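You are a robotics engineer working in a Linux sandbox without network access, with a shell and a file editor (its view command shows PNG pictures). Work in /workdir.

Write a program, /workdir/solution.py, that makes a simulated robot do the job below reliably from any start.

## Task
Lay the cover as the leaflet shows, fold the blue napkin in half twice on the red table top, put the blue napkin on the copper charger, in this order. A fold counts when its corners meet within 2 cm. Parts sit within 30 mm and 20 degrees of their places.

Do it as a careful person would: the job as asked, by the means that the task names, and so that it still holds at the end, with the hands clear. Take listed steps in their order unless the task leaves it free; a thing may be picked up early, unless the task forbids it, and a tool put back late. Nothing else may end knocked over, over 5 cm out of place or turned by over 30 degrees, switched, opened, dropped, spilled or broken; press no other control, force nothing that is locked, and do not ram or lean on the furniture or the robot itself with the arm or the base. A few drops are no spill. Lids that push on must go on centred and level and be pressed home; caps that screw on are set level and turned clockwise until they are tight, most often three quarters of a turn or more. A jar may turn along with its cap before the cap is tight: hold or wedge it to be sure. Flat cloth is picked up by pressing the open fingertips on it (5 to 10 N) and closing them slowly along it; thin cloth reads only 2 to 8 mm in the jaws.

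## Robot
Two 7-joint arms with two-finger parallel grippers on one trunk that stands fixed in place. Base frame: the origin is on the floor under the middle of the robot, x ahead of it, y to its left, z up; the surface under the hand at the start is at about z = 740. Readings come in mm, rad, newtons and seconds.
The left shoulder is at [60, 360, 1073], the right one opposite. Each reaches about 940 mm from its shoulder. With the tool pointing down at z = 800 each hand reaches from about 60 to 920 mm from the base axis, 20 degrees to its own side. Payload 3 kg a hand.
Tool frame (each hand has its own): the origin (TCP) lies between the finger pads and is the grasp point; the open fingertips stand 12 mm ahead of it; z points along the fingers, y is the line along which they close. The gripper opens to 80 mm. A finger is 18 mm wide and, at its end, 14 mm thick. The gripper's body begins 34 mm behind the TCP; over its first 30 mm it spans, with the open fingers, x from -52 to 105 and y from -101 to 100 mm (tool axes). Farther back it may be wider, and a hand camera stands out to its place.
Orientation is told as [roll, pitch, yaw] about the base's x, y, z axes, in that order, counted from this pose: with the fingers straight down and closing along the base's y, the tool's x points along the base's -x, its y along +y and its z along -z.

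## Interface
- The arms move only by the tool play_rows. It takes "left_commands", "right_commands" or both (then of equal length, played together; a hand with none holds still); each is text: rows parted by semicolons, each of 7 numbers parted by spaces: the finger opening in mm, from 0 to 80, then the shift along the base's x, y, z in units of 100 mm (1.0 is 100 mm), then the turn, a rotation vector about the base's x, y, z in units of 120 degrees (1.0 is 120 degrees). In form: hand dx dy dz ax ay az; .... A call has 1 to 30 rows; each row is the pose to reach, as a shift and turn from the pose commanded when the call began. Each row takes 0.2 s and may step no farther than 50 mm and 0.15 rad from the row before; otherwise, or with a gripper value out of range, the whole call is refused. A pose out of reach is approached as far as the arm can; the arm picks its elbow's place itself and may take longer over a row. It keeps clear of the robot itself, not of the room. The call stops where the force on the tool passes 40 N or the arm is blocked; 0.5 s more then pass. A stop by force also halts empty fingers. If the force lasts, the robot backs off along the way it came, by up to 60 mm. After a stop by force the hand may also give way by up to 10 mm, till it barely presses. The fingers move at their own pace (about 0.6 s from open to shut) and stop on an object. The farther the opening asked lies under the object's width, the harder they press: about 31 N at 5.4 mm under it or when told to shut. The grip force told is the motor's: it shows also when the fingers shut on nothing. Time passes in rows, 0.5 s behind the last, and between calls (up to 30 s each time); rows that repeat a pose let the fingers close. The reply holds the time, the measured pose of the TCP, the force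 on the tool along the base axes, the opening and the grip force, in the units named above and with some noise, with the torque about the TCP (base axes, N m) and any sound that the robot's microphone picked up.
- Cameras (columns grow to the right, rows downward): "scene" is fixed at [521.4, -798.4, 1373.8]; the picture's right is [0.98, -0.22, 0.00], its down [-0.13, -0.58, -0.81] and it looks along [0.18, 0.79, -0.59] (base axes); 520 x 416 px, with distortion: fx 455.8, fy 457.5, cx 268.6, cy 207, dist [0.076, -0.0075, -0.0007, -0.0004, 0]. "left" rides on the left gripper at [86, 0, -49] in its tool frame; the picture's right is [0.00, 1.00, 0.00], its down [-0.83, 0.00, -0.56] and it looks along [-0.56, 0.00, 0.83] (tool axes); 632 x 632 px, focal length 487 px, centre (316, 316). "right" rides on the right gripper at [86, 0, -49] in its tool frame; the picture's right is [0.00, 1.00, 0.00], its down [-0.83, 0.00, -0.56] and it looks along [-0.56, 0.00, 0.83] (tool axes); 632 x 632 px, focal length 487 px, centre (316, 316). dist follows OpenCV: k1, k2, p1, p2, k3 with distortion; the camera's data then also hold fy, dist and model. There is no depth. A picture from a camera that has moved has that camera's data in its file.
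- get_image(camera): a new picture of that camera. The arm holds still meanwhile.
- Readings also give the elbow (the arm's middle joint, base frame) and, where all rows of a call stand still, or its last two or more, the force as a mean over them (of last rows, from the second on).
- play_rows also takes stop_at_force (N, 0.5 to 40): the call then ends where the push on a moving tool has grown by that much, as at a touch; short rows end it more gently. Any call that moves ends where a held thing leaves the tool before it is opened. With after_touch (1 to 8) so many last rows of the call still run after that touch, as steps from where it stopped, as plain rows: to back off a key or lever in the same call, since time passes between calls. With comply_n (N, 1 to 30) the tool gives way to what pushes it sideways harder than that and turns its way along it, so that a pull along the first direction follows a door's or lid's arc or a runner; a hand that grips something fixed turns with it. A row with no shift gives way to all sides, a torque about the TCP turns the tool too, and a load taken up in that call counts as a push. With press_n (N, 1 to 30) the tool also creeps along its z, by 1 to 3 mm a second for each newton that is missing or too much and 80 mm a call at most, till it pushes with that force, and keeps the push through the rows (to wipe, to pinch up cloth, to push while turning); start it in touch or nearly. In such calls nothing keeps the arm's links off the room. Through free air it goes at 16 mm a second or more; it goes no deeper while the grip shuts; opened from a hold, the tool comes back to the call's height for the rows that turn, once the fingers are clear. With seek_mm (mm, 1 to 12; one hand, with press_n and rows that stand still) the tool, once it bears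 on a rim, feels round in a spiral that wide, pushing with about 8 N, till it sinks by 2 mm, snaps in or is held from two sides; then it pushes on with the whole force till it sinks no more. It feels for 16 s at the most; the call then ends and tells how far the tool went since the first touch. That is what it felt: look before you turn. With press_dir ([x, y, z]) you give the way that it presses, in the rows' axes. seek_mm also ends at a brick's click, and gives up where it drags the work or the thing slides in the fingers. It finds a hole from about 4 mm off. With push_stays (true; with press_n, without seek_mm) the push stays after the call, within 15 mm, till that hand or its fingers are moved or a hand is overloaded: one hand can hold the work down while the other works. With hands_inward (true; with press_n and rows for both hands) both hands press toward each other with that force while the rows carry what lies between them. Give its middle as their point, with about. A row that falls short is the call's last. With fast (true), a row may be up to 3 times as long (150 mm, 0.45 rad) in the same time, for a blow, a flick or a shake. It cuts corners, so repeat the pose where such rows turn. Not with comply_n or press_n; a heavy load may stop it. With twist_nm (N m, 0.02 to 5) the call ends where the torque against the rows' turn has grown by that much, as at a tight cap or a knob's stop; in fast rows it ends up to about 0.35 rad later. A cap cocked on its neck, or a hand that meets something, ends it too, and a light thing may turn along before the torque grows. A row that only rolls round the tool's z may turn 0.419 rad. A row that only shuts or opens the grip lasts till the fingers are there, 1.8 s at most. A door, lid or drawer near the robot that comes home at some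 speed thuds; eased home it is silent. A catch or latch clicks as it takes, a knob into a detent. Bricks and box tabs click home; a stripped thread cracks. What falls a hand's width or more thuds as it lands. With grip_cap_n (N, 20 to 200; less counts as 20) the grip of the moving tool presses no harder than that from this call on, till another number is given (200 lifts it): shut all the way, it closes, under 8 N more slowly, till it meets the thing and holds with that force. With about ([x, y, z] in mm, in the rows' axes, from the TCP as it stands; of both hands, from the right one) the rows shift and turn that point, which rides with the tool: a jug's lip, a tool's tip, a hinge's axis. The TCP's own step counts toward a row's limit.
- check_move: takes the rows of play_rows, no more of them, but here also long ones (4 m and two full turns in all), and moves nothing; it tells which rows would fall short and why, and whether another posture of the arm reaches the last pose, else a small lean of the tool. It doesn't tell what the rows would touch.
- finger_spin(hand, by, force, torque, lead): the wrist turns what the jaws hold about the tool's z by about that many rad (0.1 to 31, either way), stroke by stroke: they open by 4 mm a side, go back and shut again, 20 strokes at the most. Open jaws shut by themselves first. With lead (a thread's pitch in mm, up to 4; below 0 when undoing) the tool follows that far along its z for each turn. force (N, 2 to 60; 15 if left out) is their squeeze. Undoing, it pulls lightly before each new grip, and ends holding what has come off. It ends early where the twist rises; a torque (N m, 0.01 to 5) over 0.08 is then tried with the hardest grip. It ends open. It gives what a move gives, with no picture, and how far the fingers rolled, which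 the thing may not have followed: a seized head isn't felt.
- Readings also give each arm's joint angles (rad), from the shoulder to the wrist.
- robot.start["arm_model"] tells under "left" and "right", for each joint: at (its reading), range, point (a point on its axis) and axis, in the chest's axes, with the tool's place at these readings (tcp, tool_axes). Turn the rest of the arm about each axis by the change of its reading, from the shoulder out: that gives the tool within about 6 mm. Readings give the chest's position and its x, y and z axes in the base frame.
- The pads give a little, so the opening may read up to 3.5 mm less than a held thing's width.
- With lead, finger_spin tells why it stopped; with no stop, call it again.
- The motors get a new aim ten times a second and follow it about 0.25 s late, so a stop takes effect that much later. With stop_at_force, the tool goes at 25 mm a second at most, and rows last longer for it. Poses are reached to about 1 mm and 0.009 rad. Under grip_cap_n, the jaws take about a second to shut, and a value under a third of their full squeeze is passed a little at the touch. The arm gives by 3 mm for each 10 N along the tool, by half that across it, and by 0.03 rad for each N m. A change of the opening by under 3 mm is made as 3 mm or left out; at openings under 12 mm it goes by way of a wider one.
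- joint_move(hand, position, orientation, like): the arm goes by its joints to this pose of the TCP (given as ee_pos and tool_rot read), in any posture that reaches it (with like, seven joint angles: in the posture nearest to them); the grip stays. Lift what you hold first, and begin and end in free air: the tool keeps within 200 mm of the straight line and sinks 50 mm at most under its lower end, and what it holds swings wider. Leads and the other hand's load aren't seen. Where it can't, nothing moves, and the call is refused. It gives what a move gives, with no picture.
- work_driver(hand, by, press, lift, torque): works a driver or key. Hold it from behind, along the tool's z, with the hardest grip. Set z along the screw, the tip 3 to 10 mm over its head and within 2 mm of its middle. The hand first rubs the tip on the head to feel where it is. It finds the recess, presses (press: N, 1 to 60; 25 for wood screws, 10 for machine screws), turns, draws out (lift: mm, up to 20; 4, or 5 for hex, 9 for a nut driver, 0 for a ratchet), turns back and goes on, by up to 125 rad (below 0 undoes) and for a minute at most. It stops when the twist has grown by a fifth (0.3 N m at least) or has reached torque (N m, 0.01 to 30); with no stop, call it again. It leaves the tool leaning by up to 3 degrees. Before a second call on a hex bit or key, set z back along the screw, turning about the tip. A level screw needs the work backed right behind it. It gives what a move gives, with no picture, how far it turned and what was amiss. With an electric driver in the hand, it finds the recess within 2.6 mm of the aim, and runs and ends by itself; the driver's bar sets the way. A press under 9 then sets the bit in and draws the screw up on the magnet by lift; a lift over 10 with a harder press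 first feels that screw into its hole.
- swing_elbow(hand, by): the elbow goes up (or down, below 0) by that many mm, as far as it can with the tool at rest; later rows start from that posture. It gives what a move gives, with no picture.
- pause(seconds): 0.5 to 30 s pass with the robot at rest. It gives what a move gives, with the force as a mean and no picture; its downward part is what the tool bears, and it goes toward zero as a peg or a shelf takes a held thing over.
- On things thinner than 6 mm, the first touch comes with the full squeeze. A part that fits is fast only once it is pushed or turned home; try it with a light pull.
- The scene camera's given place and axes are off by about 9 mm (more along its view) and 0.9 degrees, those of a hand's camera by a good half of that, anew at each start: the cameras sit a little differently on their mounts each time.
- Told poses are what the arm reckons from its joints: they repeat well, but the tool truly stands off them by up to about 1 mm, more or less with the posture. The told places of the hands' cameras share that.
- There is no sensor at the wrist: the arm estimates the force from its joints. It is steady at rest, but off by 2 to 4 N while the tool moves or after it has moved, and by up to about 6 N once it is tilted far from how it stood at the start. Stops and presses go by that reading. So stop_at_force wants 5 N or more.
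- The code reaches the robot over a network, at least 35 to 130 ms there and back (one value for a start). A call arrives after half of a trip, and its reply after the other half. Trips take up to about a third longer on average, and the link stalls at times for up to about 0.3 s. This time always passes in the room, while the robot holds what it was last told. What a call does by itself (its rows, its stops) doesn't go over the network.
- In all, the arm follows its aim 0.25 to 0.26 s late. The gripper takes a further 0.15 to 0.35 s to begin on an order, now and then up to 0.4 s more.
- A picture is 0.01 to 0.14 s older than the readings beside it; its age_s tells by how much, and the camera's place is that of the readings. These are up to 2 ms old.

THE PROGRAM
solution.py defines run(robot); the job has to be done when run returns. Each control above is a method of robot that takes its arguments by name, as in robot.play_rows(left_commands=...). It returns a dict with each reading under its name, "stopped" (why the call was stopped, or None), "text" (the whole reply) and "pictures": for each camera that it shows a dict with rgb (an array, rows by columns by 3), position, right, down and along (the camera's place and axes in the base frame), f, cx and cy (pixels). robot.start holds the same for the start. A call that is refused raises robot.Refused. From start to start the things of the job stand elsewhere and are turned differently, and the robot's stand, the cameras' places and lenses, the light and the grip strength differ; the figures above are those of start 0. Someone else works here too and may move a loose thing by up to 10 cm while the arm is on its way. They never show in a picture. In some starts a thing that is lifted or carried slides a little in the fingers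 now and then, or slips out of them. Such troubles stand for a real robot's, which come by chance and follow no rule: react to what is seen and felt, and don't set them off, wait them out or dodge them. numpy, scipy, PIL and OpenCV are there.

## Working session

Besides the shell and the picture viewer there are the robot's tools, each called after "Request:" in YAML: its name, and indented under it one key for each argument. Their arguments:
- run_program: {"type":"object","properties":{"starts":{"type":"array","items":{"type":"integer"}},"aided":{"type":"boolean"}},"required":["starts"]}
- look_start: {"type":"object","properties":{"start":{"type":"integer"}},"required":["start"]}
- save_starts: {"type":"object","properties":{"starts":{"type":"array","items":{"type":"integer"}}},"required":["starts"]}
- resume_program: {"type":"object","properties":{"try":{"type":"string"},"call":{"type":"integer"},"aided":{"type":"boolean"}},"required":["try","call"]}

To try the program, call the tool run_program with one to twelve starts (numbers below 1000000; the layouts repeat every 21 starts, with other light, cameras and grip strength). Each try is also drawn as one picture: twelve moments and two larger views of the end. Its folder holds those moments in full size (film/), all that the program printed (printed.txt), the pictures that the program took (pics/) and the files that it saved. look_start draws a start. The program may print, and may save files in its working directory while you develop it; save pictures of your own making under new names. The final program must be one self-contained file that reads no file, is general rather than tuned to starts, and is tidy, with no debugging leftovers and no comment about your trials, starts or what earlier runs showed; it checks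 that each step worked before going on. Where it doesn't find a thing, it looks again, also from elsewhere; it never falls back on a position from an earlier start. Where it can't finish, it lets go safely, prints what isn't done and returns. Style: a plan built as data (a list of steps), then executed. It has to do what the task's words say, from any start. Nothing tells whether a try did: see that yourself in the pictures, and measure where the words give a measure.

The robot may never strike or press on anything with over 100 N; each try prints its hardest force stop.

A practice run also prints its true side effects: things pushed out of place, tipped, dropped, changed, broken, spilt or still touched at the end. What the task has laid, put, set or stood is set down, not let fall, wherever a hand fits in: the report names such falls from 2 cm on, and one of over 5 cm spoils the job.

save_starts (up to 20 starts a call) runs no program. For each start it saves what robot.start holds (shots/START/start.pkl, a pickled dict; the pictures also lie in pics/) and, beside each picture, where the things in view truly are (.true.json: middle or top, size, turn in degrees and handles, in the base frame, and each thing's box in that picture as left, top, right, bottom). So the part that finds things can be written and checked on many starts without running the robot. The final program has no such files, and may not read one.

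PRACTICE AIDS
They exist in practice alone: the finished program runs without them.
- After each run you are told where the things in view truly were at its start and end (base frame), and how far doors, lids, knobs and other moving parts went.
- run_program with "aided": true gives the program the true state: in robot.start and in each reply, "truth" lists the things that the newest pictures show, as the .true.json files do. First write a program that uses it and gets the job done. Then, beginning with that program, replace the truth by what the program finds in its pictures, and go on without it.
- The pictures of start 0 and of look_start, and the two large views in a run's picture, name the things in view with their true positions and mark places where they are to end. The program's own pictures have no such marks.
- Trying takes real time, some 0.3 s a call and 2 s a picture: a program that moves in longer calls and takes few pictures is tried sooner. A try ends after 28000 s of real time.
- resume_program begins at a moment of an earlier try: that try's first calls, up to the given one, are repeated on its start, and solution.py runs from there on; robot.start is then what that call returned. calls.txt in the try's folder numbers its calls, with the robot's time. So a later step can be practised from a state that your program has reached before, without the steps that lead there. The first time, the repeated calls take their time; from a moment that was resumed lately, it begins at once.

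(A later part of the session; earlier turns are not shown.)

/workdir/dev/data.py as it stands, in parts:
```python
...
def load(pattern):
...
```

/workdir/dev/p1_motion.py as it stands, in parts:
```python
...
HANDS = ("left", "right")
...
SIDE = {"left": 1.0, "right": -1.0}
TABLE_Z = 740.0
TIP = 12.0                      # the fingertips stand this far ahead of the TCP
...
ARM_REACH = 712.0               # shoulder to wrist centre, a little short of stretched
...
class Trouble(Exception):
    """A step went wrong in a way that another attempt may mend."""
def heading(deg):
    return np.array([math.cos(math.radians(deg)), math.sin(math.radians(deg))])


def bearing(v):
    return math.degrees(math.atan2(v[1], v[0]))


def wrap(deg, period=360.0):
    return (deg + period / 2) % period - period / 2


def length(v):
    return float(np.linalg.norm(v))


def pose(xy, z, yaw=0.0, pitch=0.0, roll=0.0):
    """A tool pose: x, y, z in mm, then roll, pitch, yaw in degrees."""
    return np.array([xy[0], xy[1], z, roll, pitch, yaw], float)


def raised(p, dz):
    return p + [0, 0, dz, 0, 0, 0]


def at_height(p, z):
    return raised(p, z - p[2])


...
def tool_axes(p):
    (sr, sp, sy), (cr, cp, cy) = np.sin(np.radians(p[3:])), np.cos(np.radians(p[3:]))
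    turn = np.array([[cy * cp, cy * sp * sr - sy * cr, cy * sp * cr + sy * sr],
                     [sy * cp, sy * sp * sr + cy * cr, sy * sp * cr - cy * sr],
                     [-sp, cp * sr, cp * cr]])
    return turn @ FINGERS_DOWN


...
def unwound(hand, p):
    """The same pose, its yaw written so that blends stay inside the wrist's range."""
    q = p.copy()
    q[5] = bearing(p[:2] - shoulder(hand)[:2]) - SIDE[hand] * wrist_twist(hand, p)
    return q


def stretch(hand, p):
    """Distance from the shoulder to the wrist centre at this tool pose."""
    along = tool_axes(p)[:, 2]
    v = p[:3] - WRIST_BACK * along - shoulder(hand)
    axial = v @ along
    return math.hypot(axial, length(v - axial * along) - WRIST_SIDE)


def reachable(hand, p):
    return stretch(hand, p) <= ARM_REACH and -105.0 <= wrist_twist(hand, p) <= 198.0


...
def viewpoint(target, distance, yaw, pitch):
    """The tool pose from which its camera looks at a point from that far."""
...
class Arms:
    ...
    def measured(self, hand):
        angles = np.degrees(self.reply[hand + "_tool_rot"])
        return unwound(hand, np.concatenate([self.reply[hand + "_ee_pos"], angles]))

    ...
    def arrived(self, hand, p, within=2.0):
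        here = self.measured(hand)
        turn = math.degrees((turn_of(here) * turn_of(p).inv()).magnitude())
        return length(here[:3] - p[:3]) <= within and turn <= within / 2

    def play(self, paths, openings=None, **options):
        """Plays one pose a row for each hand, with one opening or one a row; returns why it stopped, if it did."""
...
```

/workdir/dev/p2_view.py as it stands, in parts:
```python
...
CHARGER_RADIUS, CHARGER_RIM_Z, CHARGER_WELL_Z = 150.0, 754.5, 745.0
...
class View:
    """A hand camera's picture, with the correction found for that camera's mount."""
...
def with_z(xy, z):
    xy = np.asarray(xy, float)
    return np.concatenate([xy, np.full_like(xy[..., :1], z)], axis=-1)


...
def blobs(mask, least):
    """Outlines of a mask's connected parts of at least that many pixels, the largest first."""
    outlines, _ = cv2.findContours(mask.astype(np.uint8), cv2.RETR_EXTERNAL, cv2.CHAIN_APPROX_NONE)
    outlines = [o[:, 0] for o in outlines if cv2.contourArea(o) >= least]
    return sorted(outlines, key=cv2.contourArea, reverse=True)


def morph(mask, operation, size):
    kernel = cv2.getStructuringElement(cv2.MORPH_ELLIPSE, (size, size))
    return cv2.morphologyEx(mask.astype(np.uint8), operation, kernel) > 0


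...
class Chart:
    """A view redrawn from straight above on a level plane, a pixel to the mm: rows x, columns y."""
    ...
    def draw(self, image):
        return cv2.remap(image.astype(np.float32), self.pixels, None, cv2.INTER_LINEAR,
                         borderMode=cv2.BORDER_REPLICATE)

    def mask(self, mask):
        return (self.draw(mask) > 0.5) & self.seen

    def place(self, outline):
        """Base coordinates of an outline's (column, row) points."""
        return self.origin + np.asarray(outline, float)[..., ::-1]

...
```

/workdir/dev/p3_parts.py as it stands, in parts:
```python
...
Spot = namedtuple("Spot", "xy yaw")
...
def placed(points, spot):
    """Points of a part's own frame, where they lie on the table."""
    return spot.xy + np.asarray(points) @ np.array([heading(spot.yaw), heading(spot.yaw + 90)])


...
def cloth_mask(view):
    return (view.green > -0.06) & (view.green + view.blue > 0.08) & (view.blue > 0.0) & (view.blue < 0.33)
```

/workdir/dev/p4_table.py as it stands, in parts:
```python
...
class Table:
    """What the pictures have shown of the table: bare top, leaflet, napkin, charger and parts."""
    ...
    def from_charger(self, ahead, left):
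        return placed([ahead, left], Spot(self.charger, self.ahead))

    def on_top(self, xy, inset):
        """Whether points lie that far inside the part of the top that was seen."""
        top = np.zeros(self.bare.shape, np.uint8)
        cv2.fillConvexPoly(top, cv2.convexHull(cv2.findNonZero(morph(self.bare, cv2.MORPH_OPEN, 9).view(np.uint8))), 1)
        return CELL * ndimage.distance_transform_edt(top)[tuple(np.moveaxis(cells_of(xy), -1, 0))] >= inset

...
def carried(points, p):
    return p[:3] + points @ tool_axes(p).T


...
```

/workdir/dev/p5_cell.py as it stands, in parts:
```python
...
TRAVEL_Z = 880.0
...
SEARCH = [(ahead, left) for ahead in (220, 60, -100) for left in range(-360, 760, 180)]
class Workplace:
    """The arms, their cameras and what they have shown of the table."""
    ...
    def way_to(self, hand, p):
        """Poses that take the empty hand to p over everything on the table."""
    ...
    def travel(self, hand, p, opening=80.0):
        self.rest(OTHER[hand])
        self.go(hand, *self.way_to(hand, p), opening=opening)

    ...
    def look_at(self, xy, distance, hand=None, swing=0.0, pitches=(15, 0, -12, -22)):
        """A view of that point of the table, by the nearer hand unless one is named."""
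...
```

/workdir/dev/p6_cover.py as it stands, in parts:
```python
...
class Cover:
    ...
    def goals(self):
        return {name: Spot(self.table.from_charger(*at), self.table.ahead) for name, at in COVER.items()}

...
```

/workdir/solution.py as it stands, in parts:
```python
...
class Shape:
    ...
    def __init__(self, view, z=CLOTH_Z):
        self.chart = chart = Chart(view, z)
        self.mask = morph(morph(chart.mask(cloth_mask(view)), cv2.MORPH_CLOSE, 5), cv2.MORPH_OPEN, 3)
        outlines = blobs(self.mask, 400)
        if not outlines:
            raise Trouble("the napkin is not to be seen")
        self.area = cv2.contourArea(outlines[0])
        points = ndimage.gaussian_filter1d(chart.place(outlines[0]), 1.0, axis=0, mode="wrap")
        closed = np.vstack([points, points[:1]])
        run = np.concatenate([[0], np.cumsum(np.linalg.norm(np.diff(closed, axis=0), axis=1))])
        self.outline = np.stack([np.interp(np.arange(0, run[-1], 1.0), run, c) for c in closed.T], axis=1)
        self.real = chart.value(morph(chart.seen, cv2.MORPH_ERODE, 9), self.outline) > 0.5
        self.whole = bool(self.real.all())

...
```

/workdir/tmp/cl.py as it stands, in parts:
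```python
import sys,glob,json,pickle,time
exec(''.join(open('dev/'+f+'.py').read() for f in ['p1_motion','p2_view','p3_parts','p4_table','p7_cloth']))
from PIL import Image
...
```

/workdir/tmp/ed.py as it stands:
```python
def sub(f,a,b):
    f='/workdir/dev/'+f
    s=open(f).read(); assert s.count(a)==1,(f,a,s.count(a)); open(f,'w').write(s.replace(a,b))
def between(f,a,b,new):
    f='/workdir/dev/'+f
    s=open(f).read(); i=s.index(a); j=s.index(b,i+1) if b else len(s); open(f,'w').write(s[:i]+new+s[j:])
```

View /workdir/tmp/a.png

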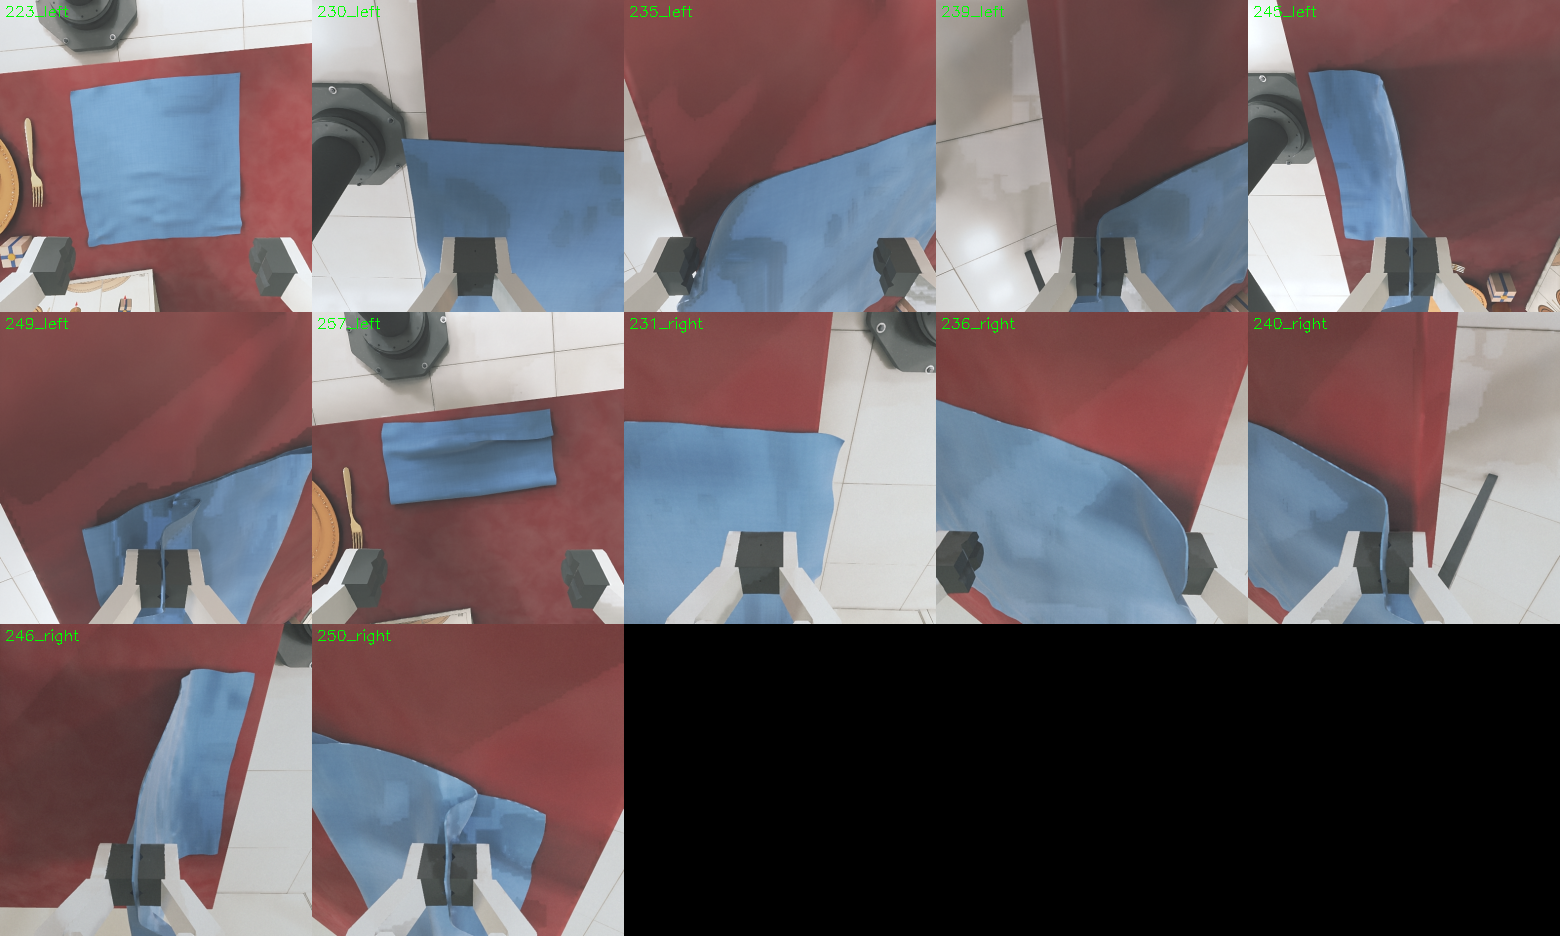

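```bash
cd /workdir && cp dev/p7_cloth.py dev/p7_old.py && cat > dev/p7_cloth.py <<'EOF'


# ---------------------------------------------------------------- seeing the napkin
# From here on, points are in the table's frame: mm in from its near edge, mm left of the charger's middle.

NAPKIN = 330.0
CLOTH_Z = TABLE_Z + 3.0
Corner = namedtuple("Corner", "at inward angle legs shading")
# The box round an outline: its corners (near left, near right, far right, far left), how far the
# cloth falls short of the emptiest of them, and the share of the box that it fills.
Sheet = namedtuple("Sheet", "corners depth width turn missing fill")


def framed(points, turn):
    """Points in a frame that is turned by that many degrees."""
    return np.asarray(points) @ np.array([heading(turn), heading(turn + 90)]).T


class Shape:
    """The napkin's outline as one view shows it."""

    def __init__(self, view, table, z=CLOTH_Z):
        self.table, self.chart = table, Chart(view, z)
        cloth, blueness = self.chart.mask(cloth_mask(view)), self.chart.draw(view.green + view.blue)
        if cloth.any():
            cloth &= blueness > 0.45 * np.percentile(blueness[cloth], 75)
        self.mask = morph(morph(cloth, cv2.MORPH_CLOSE, 5), cv2.MORPH_OPEN, 3)
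        outlines = blobs(self.mask, 2500)
        if not outlines:
            raise Trouble("the napkin is not to be seen")
        self.area = cv2.contourArea(outlines[0])
        points = table.local(ndimage.gaussian_filter1d(self.chart.place(outlines[0]), 1.0, axis=0, mode="wrap"))
        if cv2.contourArea(points.astype(np.float32), oriented=True) > 0:
            points = points[::-1]
        closed = np.vstack([points, points[:1]])
        run = np.concatenate([[0], np.cumsum(np.linalg.norm(np.diff(closed, axis=0), axis=1))])
        # A point to the mm, clockwise from above; the real ones are not at the border of the view.
        self.outline = np.stack([np.interp(np.arange(0, run[-1], 1.0), run, c) for c in closed.T], axis=1)
        self.real = self.value(morph(self.chart.seen, cv2.MORPH_ERODE, 9), self.outline) > 0.5
        self.middle = (self.outline.min(axis=0) + self.outline.max(axis=0)) / 2

    def value(self, image, points):
        return self.chart.value(image, self.table.base(points))

    def leg(self, start, way):
        """The straight run of the outline that leaves a point: its length, a point on it, its direction."""
        best = None
        for count in (16, 22, 30, 40, 55, 75):
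            run = (start + way * np.arange(count)) % len(self.outline)
            points = self.outline[run[4:]]
            middle = points.mean(axis=0)
            along, across = np.linalg.svd(points - middle, full_matrices=False)[2]
            if not self.real[run].all() or np.abs((points - middle) @ across).max() > 1.3:
                break
            best = count, middle, along * np.sign(along @ (points[-1] - points[0]))
        return best

    def corners(self):
        """Points where two straight runs of the outline meet at roughly a right angle, clockwise."""
        ahead, behind = (np.roll(self.outline, k, axis=0) - self.outline for k in (-14, 14))
        sharp = (ahead * behind).sum(axis=1) / np.linalg.norm(ahead, axis=1) / np.linalg.norm(behind, axis=1)
        peaks = (sharp == ndimage.maximum_filter1d(sharp, 21, mode="wrap")) & (sharp > -0.62)
        light, found = np.log(self.chart.draw(self.chart.view.light) + 4), []
        for i in np.flatnonzero(peaks):
            legs = [self.leg(i, way) for way in (1, -1)]
            if not all(legs):
                continue
            (_, a, u), (_, b, v) = legs
            angle = wrap(bearing(u) - bearing(v))
            if not 62 < angle < 115:
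                continue
            at = a + u * np.linalg.solve(np.stack([u, -v], axis=1), b - a)[0]
            inside = np.array([at + s * u + t * v for s in range(4, 30, 2) for t in range(4, 34 - s, 2)])
            if length(at - self.outline[i]) < 6 and self.value(self.mask, inside).mean() > 0.9:
                found.append(Corner(at, bearing(u + v), angle, sorted(leg[0] for leg in legs),
                                    float(self.value(light, inside).std())))
        return found

    def sheet(self):
        turn = wrap(cv2.minAreaRect(self.outline.astype(np.float32))[2], 90)
        points, corners, missing = framed(self.outline, turn), [], []
        for signs in ((-1, 1), (-1, -1), (1, -1), (1, 1)):
            out = points * signs
            near = out[np.linalg.norm(out - out[out.sum(axis=1).argmax()], axis=1) < 45]
            corners.append(near.max(axis=0) * signs)
            missing.append(np.linalg.norm(near - near.max(axis=0), axis=1).min())
        corners = np.array(corners)
        depth, width = (corners[2:, 0] - corners[1::-1, 0]).mean(), (corners[::3, 1] - corners[1:3, 1]).mean()
        return Sheet(framed(corners, -turn), depth, width, turn, max(missing), self.area / max(depth * width, 1.0))

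    def near_corner(self, hand, expected):
        """The corner on this hand's side of the near end: its side is read where it lies on the table."""
        side = SIDE[hand]
        points = self.outline[self.real & (np.abs(self.outline - expected) < (70, 45)).all(axis=1)] * (1, side)
        if len(points) > 60:
            end = np.percentile(points[points[:, 1] > points[:, 1].max() - 40, 0], 8)
            flank = points[np.abs(points[:, 0] - max(end + 17, 15)) < 12, 1]
            rim = points[np.abs(points[:, 1] - flank.max(initial=-math.inf) + 18) < 10, 0]
            if len(flank) > 15 and len(rim) > 15:
                return np.array([np.percentile(rim, 25), side * np.percentile(flank, 75)])
        raise Trouble("the napkin's corner is not under the %s hand" % hand)


def is_clean(corner):
    """Whether a corner lies flat and open enough to be pinched."""
    return corner.legs[0] >= 30 and corner.legs[1] >= 40 and abs(corner.angle - 90) < 17 and corner.shading < 0.07


def has_size(sheet, depth, width):
    """Whether the napkin lies as a whole rectangle of that size. Layers that miss each other make it larger."""
    fits = all(-(16 if wanted == NAPKIN else 12) < seen - wanted < 12
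               for seen, wanted in ((sheet.depth, depth), (sheet.width, width)))
    return fits and sheet.missing < 14 and 0.92 < sheet.fill < 1.06
EOF
python3 - <<'EOF'
exec(open('tmp/ed.py').read())
sub('p4_table.py','''    def on_top(self, xy, inset):''','''    def base(self, points):
        """Base coordinates of points given as mm in from the near edge and mm left of the charger's middle."""
        return placed(np.asarray(points) + (self.edge, 0.0), Spot(self.charger, self.ahead))

    def local(self, xy):
        return placed(np.asarray(xy) - self.charger, Spot(0.0, -self.ahead)) - (self.edge, 0.0)

    def on_top(self, xy, inset):''')
EOF
cat > dev/p8_napkin.py <<'EOF'


# ---------------------------------------------------------------- two hands at the cloth

LANE = 228.0            # the napkin is worked on left of this line, clear of the cover
OVERHANG = 25.0         # so far it stands out over the table's edge to be taken by its faces
INSET = 17.0            # the hands hold it this far from its sides
SCOOP_LEAN = 30.0
# Pinches of a hem: opening, distance from the hem, distance from the other edge.
PINCHES = ((30, 24, 14), (40, 30, 20), (30, 24, 18), (36, 28, 14))


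def abreast(middle, gap, across=90.0):
    """Points for the left and the right hand on a line of that heading."""
    return np.asarray(middle, float) + np.outer((0.5, -0.5), gap * heading(across))


class Hands:
    """Ways to move, take and let go of cloth. Poses are told by where the shut fingertips are."""

    def __init__(self, place):
        self.place, self.arms, self.table = place, place.arms, place.table
        self.empty = {}

    def tip(self, hand, at, z, yaw, lean=0.0, opening=0.0):
        """With an opening, it is the lower finger whose tip is there. Near the end of its reach the hand tilts."""
        for pitch in range(0, -31, -3):
            p = unwound(hand, pose(self.table.base(at), z, yaw + self.table.ahead, pitch, SIDE[hand] * lean))
            p[:3] += tool_axes(p) @ (0.0, SIDE[hand] * opening / 2, -TIP)
            if stretch(hand, p) < ARM_REACH - 6:
                break
        return p

    def pair(self, points, z, lean=0.0, opening=0.0):
        """Both hands on the line through two points, cameras outward; with a lean they point ahead of it."""
        across = bearing(points[0] - points[1])
        return {hand: self.tip(hand, at, z, across + turn, lean, opening)
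                for hand, at, turn in zip(HANDS, points, (180, 0))}

    def where(self, hand):
        return self.table.local(carried(np.array([0.0, 0.0, TIP]), self.arms.aim[hand])[:2])

    def points(self):
        return np.array([self.where(hand) for hand in HANDS])

    def shifted(self, shift, dz, hands=HANDS):
        move = np.array([*(self.table.base(shift) - self.table.base((0, 0))), dz, 0, 0, 0])
        return {hand: self.arms.aim[hand] + move for hand in hands}

    def go(self, *goals, step=30.0, opening=None, **options):
        paths = self.arms.paths(*goals, step=step)
        stopped = self.arms.play(paths, None if opening is None else dict.fromkeys(paths, opening), **options)
        if stopped:
            raise Trouble("the hands did not get there (%s)" % stopped)

    def stay(self, hands, openings, **options):
        self.arms.play({hand: [self.arms.aim[hand]] * len(openings) for hand in hands},
                       dict.fromkeys(hands, openings), **options)

    def gather(self, points, z, opening):
        """Brings the empty hands side by side over two points."""
        goal = self.pair(points, z)
        if not all(self.arms.arrived(hand, goal[hand], 100.0) for hand in HANDS):
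            wide = abreast(points.mean(axis=0) + (0, 40), max(length(points[0] - points[1]) + 80, 320))
            self.go({hand: at_height(self.arms.aim[hand], max(self.arms.aim[hand][2], TRAVEL_Z)) for hand in HANDS},
                    self.pair(wide, max(z, TRAVEL_Z)), step=45.0, opening=opening)
        self.go(goal, opening=opening)

    def zero(self):
        """Notes what the jaws read when they shut on nothing."""
        if not self.empty:
            self.stay(HANDS, [0.0] * 3)
            self.empty = {hand: self.arms.width(hand) for hand in HANDS}

    def holds(self, hand):
        return self.arms.opening[hand] == 0 and self.arms.width(hand) > self.empty.get(hand, 0.5) + 0.55

    def check_hold(self, hands=HANDS):
        for hand in hands:
            if not self.holds(hand):
                raise Trouble("the napkin is not in the %s hand" % hand)

    def carry(self, *goals, step=25.0):
        self.go(*goals, step=step)
        self.check_hold(goals[-1])

    def drag(self, start, *goals):
        """Presses shut fingertips on the cloth and draws it along."""
        self.go(start, step=20.0, opening=0.0)
        self.stay(start, [0.0] * 3, press_n=6.0)
        self.go(*({h: at_height(p, self.arms.aim[h][2]) for h, p in goal.items()} for goal in goals),
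                step=10.0, press_n=6.0)
        self.go(self.shifted((0, 0), 50, start))

    def pinch(self, hand, at, yaw, opening):
        """Gathers the cloth between two fingertips and lifts it a little; returns whether it came."""
        p = self.tip(hand, at, TABLE_Z + 5, yaw)
        self.place.go(hand, *self.place.way_to(hand, raised(p, 45)), opening=opening)
        self.arms.move(hand, p, step=20.0)
        self.stay([hand], [opening] * 4, press_n=7.0)
        self.stay([hand], [*np.arange(opening - 10, 10, -10), 0.0], press_n=7.0)
        self.go(self.shifted((0, 0), 45, [hand]))
        return self.holds(hand)

    def scoop(self, corners):
        """Takes an end that overhangs the table by its faces: the lower fingers rise under it and stay there."""
        sides = corners[:, 1] - (INSET, -INSET)

        def stance(depths, z, opening=80.0):
            return {hand: self.tip(hand, (depth, side), z, -90 * SIDE[hand], SCOOP_LEAN, opening)
                    for hand, depth, side in zip(HANDS, np.broadcast_to(depths, 2), sides)}

        ends = corners[:, 0]
        self.go(stance(ends - 2, TABLE_Z + 35), opening=80.0)
        self.go(stance(ends - 4, TABLE_Z - 10), stance(ends + 4, TABLE_Z - 25),
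                stance(np.minimum(ends + 15, -5), TABLE_Z - 25), stance(-5, TABLE_Z + 10), step=10.0)
        openings = [*np.arange(74.0, 11, -6), 0.0]
        closing = [stance(-5, TABLE_Z + 10, max(opening, 4.0)) for opening in openings]
        self.arms.play({hand: [goal[hand] for goal in closing] for hand in HANDS}, dict.fromkeys(HANDS, openings))
        self.check_hold()

    def let_go(self, away, hands=HANDS):
        """Opens and leaves in that direction, which lays the held end flat."""
        self.stay(hands, [22.0] * 2)
        self.go(self.shifted(30 * heading(away), 25, hands), self.shifted(30 * heading(away), 90, hands), step=12.0)

    def put_down(self):
        """Lays whatever cloth is held on the free part of the table."""
        hands = [hand for hand in HANDS if self.holds(hand)]
        if hands:
            here = np.mean([self.where(hand) for hand in hands], axis=0)
            height = min(self.arms.aim[hand][2] for hand in hands)
            high = max(0.0, 950 - height)
            stops = (((0, 0), high), ((130, LANE + 170) - here, high), ((230, LANE + 170) - here, 780 - height))
            for goal in [self.shifted(shift, dz, hands) for shift, dz in stops]:
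                self.arms.play(self.arms.paths(goal, step=25.0))
            self.let_go(0, hands)


# ---------------------------------------------------------------- spreading, folding and serving the napkin

HALF = NAPKIN / 2
LANDING = 28.0          # a held end comes to lie this far beyond the fingertips


class Undone(Trouble):
    """The napkin does not lie as the step before left it."""


class Napkin:
    def __init__(self, place):
        self.place, self.arms, self.table = place, place.arms, place.table
        self.hands = Hands(place)
        self.middle = np.array([130.0, LANE + HALF])

    def shape(self, hand, z=CLOTH_Z):
        return Shape(self.place.view(hand), self.table, z)

    def look(self, hand="left", z=CLOTH_Z):
        """The whole napkin, looked for all over the table if it is not where it was."""
        elsewhere = sorted((self.table.local(self.table.from_charger(*point)) for point in SEARCH),
                           key=lambda at: length(at - self.middle))
        for at in [self.middle, *elsewhere]:
            for distance in (500, 540, 600):
                view = self.place.look_at(self.table.base(at + (45, 0)), distance, hand, pitches=(22, 12, 0, -12))
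                hand = hand if view else None
                try:
                    shape = view and Shape(view, self.table, z)
                except Trouble:
                    break
                if shape:
                    at = self.middle = shape.middle
                    if shape.real.all():
                        return shape
        raise Trouble("the napkin is not to be seen")

    def expect(self, depth, width):
        sheet = self.look().sheet()
        if not has_size(sheet, depth, width):
            raise Undone("the napkin measures %.0f by %.0f mm, not %.0f by %.0f" % (sheet.depth, sheet.width, depth, width))
        return sheet

    def corners_near(self, hand, at, yaw):
        """A close view's corners, the one nearest that point first."""
        target = with_z(self.table.base(at), CLOTH_Z)
        views = (unwound(hand, viewpoint(target, 230, yaw + self.table.ahead, pitch)) for pitch in (10, 0, -12, -22))
        p = next((p for p in views if reachable(hand, p)), None)
        if p is None:
            return []
        self.place.go(hand, *self.place.way_to(hand, p), opening=80.0)
        return sorted(self.shape(hand).corners(), key=lambda corner: length(corner.at - at))

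    def take_corner(self, hand, corner):
        """Pinches up the hem that runs from a corner toward the other hand's corner."""
        for opening, from_hem, from_side in PINCHES:
            seen = self.corners_near(hand, corner.at, corner.inward + 30 * SIDE[hand])
            if not seen or length(seen[0].at - corner.at) > 40:
                break
            corner = seen[0]
            hem, side = corner.inward + 45 * SIDE[hand], corner.inward - 45 * SIDE[hand]
            if self.hands.pinch(hand, corner.at + from_hem * heading(side) + from_side * heading(hem), hem, opening):
                return
        raise Trouble("the %s hand did not get the napkin's corner" % hand)

    def draw_out(self, corner, other):
        """Pulls a corner that peeps from the heap into the open, away from the other one."""
        outward = bearing(0.7 * heading(bearing(corner.at - other.at)) - heading(corner.inward))
        start, end = corner.at + 13 * heading(corner.inward), corner.at + 95 * heading(outward)
        p = self.hands.tip("left", start, TABLE_Z + 4, corner.inward)
        self.place.travel("left", raised(p, 45), 0.0)
        self.hands.drag({"left": p}, {"left": self.hands.tip("left", end, TABLE_Z, outward + 180)})
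        return Corner(end + 12 * heading(outward), outward + 180, *corner[2:])

    def spread(self):
        self.hands.zero()
        shape = self.look()
        if has_size(shape.sheet(), NAPKIN, NAPKIN):
            return
        corners = self.corners_near("left", shape.middle + (60, -50), 200)
        clean = [c for c in corners if is_clean(c)]
        if not clean:
            raise Trouble("no corner of the napkin lies open")
        second = clean[0]
        first = min((c for c in corners if c is not second and 10 < wrap(c.inward - second.inward) < 135),
                    key=lambda c: length(c.at - second.at))
        if not is_clean(first):
            first = self.draw_out(first, second)
        self.take_corner("left", first)
        self.hands.carry({"left": self.hands.tip("left", second.at + (65, 215), TABLE_Z + 48, 250)})
        self.take_corner("right", second)
        self.draw_over_edge(NAPKIN - 34)
        self.expect(NAPKIN, NAPKIN)

    def draw_over_edge(self, gap):
        """Hangs the napkin in front of the table and draws it up over the edge, which smooths it."""
        def stance(depth, z, lean=0.0, gap=gap):
            return self.hands.pair(abreast((depth, LANE + HALF), gap), z, lean)

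        self.hands.carry(self.hands.shifted((0, 0), 70), stance(80, 1058, gap=gap - 30), stance(80, 1058))
        self.hands.carry(stance(-40, 1058), stance(-40, 890), stance(20, 820))
        self.hands.carry(stance(160, 808), stance(290, 808, 25), stance(308, 779, 25), step=18.0)
        self.hands.let_go(0)
        self.middle = np.array([20 + HALF, LANE + HALF])

    def take_near_end(self, sheet):
        """Brings the near end out over the table's edge and takes it; returns its corners from the hands."""
        corners, hands = sheet.corners[:2], self.hands
        inward = np.outer((-1, 1), heading(90 + sheet.turn))
        for _ in range(4):
            shifts = np.outer(-OVERHANG - corners[:, 0], (1, 0))
            if np.abs(shifts).max() > 7 and sheet.depth > 1.5 * HALF:
                start = corners + 20 * inward + np.outer(np.maximum(45, 22 - corners[:, 0]), heading(sheet.turn))
                hands.gather(start, TABLE_Z + 50, 0.0)
                hands.drag(hands.pair(start, TABLE_Z + 5), hands.pair(start + shifts, TABLE_Z))
            elif shifts.min() < -7:
                behind = corners + sheet.width / 5 * inward + (sheet.depth + 14) * heading(sheet.turn)
                hands.gather(behind + (14, 0), TABLE_Z + 50, 0.0)
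                hands.go(hands.pair(behind + (14, 0), TABLE_Z + 1.5), step=15.0)
                hands.go(hands.pair(behind + shifts, TABLE_Z + 1.5), step=6.0)
                hands.go(hands.shifted((10, 0), 0), hands.shifted((10, 0), 60))
            corners = corners + shifts
            hands.gather(corners + INSET * inward + (5, 0), TABLE_Z + 130, 80.0)
            corners = np.array([self.shape(hand).near_corner(hand, at) for hand, at in zip(HANDS, corners)])
            if abs(length(corners[0] - corners[1]) - sheet.width) > 25:
                break
            if np.abs(corners[:, 0] + OVERHANG).max() <= 8:
                hands.scoop(corners)
                return corners - hands.points()
        raise Trouble("the napkin's end does not lie along the table's edge")

    def fold(self, width):
        """Lifts the near end till the napkin hangs, lays the lower half away from the robot and the rest back on it."""
        hands = self.hands
        held = self.take_near_end(self.expect(NAPKIN, width))
        line = hands.points() * (0, 1)
        lane = line + (0, LANE + INSET - line[1, 1])

        def stance(points, depth, z, lean):
            return hands.pair(points + (depth, 0), z, lean)

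        hands.carry(stance(line, -5, 800, 25), stance(line, -15, 900, 15), stance(lane, -35, 1085, 10))
        hands.carry(stance(lane, -35, 1035, 10), stance(lane, 60, 1025, 15), stance(lane, 160, 992, 15),
                    stance(lane, 140, 975, 0), step=15.0)
        free = np.array([self.shape(hand).near_corner(hand, at) for hand, at in zip(HANDS, lane + held * (0, 1) + (35, 0))])
        # Where the fingertips have to come down for the held corners to meet the free ones.
        goal = free - held * (0, 1) + np.outer(LANDING - OVERHANG - 5 - held[:, 0] + 10, (1, 0))
        goal = abreast(goal.mean(axis=0), length(line[0] - line[1]), bearing(goal[0] - goal[1]))
        hands.carry(stance(goal, 145, 905, 15), stance(goal, 150, 864, 15), stance(goal, 0, 759, 28), step=12.0)
        hands.let_go(180)
        self.middle = free.mean(axis=0) + (HALF / 2, 0)
        self.expect(HALF, width)

    def lay_down(self, points, trailing, floor, leans):
        """Lays the hanging, folded napkin so that it stretches from these points in that direction."""
        stops = zip((142, 142, 102, 47, 12, 0), (190, 148, 130, 80, 35, 17), np.linspace(*leans, 6))
        path = [self.hands.pair(points + back * heading(trailing), floor + up, lean) for back, up, lean in stops]
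        self.hands.carry(path[0])
        self.hands.carry(*path[1:], step=12.0)
        self.hands.let_go(trailing + 180)

    def lift_folded(self, depth, width):
        self.take_near_end(self.expect(depth, width))
        line = self.hands.points()
        self.hands.carry(self.hands.pair(line, 790, 30), self.hands.pair(line + (35, 0), 870, 25),
                         self.hands.pair(line + (65, 0), 935, 20), step=15.0)
        return length(line[0] - line[1])

    def turn(self):
        """Turns the once folded napkin by a right angle, so that a short end overhangs the table's edge."""
        gap = self.lift_folded(HALF, NAPKIN)
        middle = np.array([HALF - OVERHANG, LANE + 22])
        self.hands.carry(*(self.hands.pair(abreast(middle + (0, 142), gap, across), 935, lean)
                           for across, lean in ((90, 0), (60, -8), (30, -16))))
        self.lay_down(abreast(middle, gap, 0), 90, TABLE_Z + 2, (-22, -20))
        self.middle = middle + (0, 55)
        self.expect(NAPKIN, HALF)

    def serve(self):
        gap = self.lift_folded(HALF, HALF)
        middle = self.table.local(self.table.charger)
        self.hands.carry(self.hands.pair(abreast(middle + (-30, 100), gap), 935, 30))
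        self.lay_down(abreast(middle - (54, 0), gap), 0, CHARGER_WELL_Z, (36, 27))
        self.middle = middle
        sheet = self.look("right", CHARGER_WELL_Z + 6).sheet()
        if not has_size(sheet, HALF, HALF) or length(sheet.corners.mean(axis=0) - middle) > 25:
            raise Undone("the napkin does not lie folded in the middle of the charger")
EOF
cat > dev/spy.py <<'EOF'


import os, pickle
np.set_printoptions(precision=0, suppress=True, linewidth=200)
def truth_of(w, cams=('scene', 'left', 'right')):
    for cam in cams:
        for t in w.arms.robot.get_image(camera=cam).get('truth', []):
            if t['name'] == 'blue napkin': return t
def nap(w, tag=''):
    t = truth_of(w)
    if t is None: return print('   ', tag, 'no truth')
    c = np.array(t['own_corners']); l = np.hstack([w.table.local(c[:, :2]), c[:, 2:] - 740])
    D = [[length(a - b) for a in c] for b in c]
    print('    T %.0f' % w.arms.reply['clock'], tag, np.rint(l).astype(int).tolist(), 'open', t['lies_open'], 'top', int(t['top_z'] - 740), 'sides', [int(D[i][i - 1]) for i in range(4)], 'max', int(np.max(D)), flush=True)
def wrapm(obj, name, before=None, after=None):
    f = getattr(obj, name)
    def g(*a, **k):
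        if before: before(*a, **k)
        r = f(*a, **k)
        if after: after(r, *a, **k)
        return r
    setattr(obj, name, g)
def I(a): return np.rint(np.asarray(a, float)).astype(int).tolist()
def spy(w, n, aided=True):
    g = w.arms
    def stop(s, paths, *a, **o):
        if s and 'stop_at_force' not in o:
            print('   STOP', g.reply['clock'], s, [l[:160] for l in g.reply['text'].split('\n') if 'reach' in l or 'clear' in l or 'short' in l], {h: (I(g.measured(h)), I(p[-1])) for h, p in paths.items()}, flush=True)
    wrapm(g, 'play', after=stop)
    T = (lambda tag: nap(w, tag)) if aided else (lambda tag: None)
    def looked(sh, *a, **k):
        s = sh.sheet(); print('  look %.0f' % g.reply['clock'], I(s.corners), 'size %.0f %.0f turn %.0f miss %.0f fill %.2f' % s[1:], flush=True); T('')
    wrapm(n, 'look', after=looked)
    wrapm(n, 'corners_near', after=lambda r, h, *a: print('  corners', h, [(I(c.at), int(c.inward), int(c.angle), c.legs, round(c.shading, 2)) for c in r], flush=True))
    wrapm(n.hands, 'pinch', after=lambda r, h, *a: print('  pinch', h, r, g.width(h), n.hands.empty[h], flush=True))
    def sc(c): print('  scoop', I(c)); T('before')
    wrapm(n.hands, 'scoop', before=sc, after=lambda r, c: print('   widths', [g.width(h) for h in HANDS], n.hands.empty, flush=True))
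    wrapm(n.hands, 'let_go', before=lambda *a: (print('  let go', I(n.hands.points()), [g.width(h) for h in HANDS]), T('held')))
    nc = Shape.near_corner
    def near(self, h, e):
        r = nc(self, h, e); print('    near', h, I(r), flush=True); return r
    Shape.near_corner = near
LAID = {13: '015_start13', 15: '015_start15', 17: '015_start17'}
START = int(os.getcwd().split('start')[-1]) if 'start' in os.getcwd() else 0
RUN = int(os.getcwd().split('/')[-1].split('_')[0]) if os.getcwd().split('/')[-1][:1].isdigit() else 0
def resumed(robot):
    w = Workplace(robot)
    d, w.mounts = pickle.load(open('/workdir/runs/%s/laid.pkl' % LAID[START], 'rb'))
    vars(w.table).update(d); w.table.spots = {n: Spot(*s) for n, s in w.table.spots.items()}
    w.table.cloth[:] = False
    n = Napkin(w); spy(w, n)
    return w, n
EOF
cat > dev/e10.py <<'EOF'


def run(robot):
    w, n = resumed(robot)
    n.spread(); n.fold(NAPKIN); n.turn(); n.fold(HALF); n.serve()
EOF
cat > mk2.sh <<'EOF'
#!/bin/sh
cd /workdir && ./mk.sh p1_motion.py p2_view.py p3_parts.py p4_table.py p5_cell.py p6_cover.py p7_cloth.py p8_napkin.py "$@"
EOF
chmod +x mk2.sh; ./mk2.sh spy.py e10.py
cat > tmp/t.py <<'EOF'
import sys,glob,json,pickle,time
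exec(''.join(open('dev/'+f+'.py').read() for f in ['p1_motion','p2_view','p3_parts','p4_table','p5_cell','p6_cover','p7_cloth','p8_napkin']))
from PIL import Image
def pic(f):
    d=json.load(open(f.replace('.png','.json'))); d['rgb']=np.array(Image.open(f).convert('RGB')); return d
t=Table(); d,m=pickle.load(open('runs/015_start13/laid.pkl','rb')); vars(t).update(d)
print(t.edge,t.ahead,t.charger)
for f,h in (('runs/046_start13/pics/223_left.png','left'),('runs/046_start13/pics/257_left.png','left'),('runs/044_start13/pics/272_left.png','left'),('runs/044_start13/pics/303_right.png','right'),('runs/025_start13/pics/183_left.png','left')):
    s=Shape(View(pic(f),m[h]),t); print(f,s.real.all(),s.sheet()); print('   ',[(c.at.round(),int(c.inward),int(c.angle),c.legs) for c in s.corners()])
for f,h,e in (('runs/046_start13/pics/245_left.png','left',(35,606)),('runs/046_start13/pics/246_right.png','right',(35,282)),('runs/046_start13/pics/230_left.png','left',(-25,606)),('runs/046_start13/pics/231_right.png','right',(-25,282))):
    s=Shape(View(pic(f),m[h]),t); print(f,t.base(s.near_corner(h,np.array(e))))
class P: arms=None; table=t
H=Hands(P)
for h in HANDS:
    p=H.tip(h,(0,300),750,-90*SIDE[h],30,80); print(p.round(1))
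EOF
python3 tmp/t.py
```

```text
1623 ../solution.py
-200.46224864901018 -0.5891761107683473 [ 649.21237021 -169.99245307]
runs/046_start13/pics/223_left.png False Sheet(corners=array([[ 38.3480437 , 602.38801878],
       [ 44.53673461, 275.51651038],
       [369.39008046, 271.72761382],
       [366.62619291, 596.28554381]]), depth=np.float64(326.5547301264458), width=np.float64(325.72334146074246), turn=0.11941921710968018, missing=np.float64(27.985040336157855), fill=np.float64(0.977215590292007))
    [(array([ 39., 602.]), -46, 88, [75, 75]), (array([371., 270.]), 135, 66, [22, 30]), (array([ 48., 276.]), 46, 96, [75, 75])]
runs/046_start13/pics/257_left.png True Sheet(corners=array([[ 19.09411409, 603.47946153],
       [ 13.31781965, 267.29711816],
       [176.41284128, 264.67129302],
       [170.29552139, 605.65642686]]), depth=np.float64(157.1467707468084), width=np.float64(338.5826490690031), turn=0.1770440638065338, missing=np.float64(8.095321779735233), fill=np.float64(0.9698223015029185))
    [(array([ 20., 598.]), -41, 95, [40, 75]), (array([168., 607.]), -129, 85, [55, 75]), (array([176., 264.]), 132, 84, [55, 75]), (array([ 12., 275.]), 35, 99, [30, 75])]
runs/044_start13/pics/272_left.png True Sheet(corners=array([[ 33.47294185, 403.32853772],
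       [ 36.97749911, 232.53969555],
       [203.40029076, 231.13852354],
       [208.40878738, 399.86121153]]), depth=np.float64(170.69376367122095), width=np.float64(169.75607963918054), turn=-0.48238372802734375, missing=np.float64(10.78788364818466), fill=np.float64(0.9781268122867594))
    [(array([209., 399.]), -137, 87, [75, 75]), (array([203., 232.]), 133, 90, [75, 75]), (array([ 38., 233.]), 45, 90, [75, 75])]
runs/044_start13/pics/303_right.png True Sheet(corners=array([[119.51314654,  89.37811129],
       [130.51071527, -83.18005241],
       [300.5903639 , -76.8043677 ],
       [292.13418639,  94.36483082]]), depth=np.float64(171.4385451521947), width=np.float64(172.1191984359999), turn=2.3765101432800293, missing=np.float64(10.045611701868642), fill=np.float64(0.97474012527436))
    [(array([291.,  94.]), -134, 85, [40, 75]), (array([300., -77.]), 137, 88, [75, 75]), (array([131., -82.]), 46, 90, [75, 75])]
runs/025_start13/pics/183_left.png False Sheet(corners=array([[186.14011277, 503.00927622],
       [ 85.45387808, 294.41332438],
       [165.4369252 , 230.53588614],
       [326.11714274, 382.82718757]]), depth=np.float64(143.39309119457485), width=np.float64(222.0283991583615), turn=-40.67042541503906, missing=np.float64(29.204526546959478), fill=np.float64(0.6323706991838682))
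    [(array([323., 387.]), -164, 90, [30, 75]), (array([181., 246.]), 126, 86, [40, 55])]
runs/046_start13/pics/245_left.png [470.15562074 428.42677179]
runs/046_start13/pics/246_right.png [470.84748217 107.13454592]
runs/046_start13/pics/230_left.png [434.13992173 430.29606056]
runs/046_start13/pics/231_right.png [437.05434742 110.15859898]
[480.5 131.8 780.4  30.    0.  -90.6]
[480.5 131.8 780.4 -30.    0.   89.4]
```

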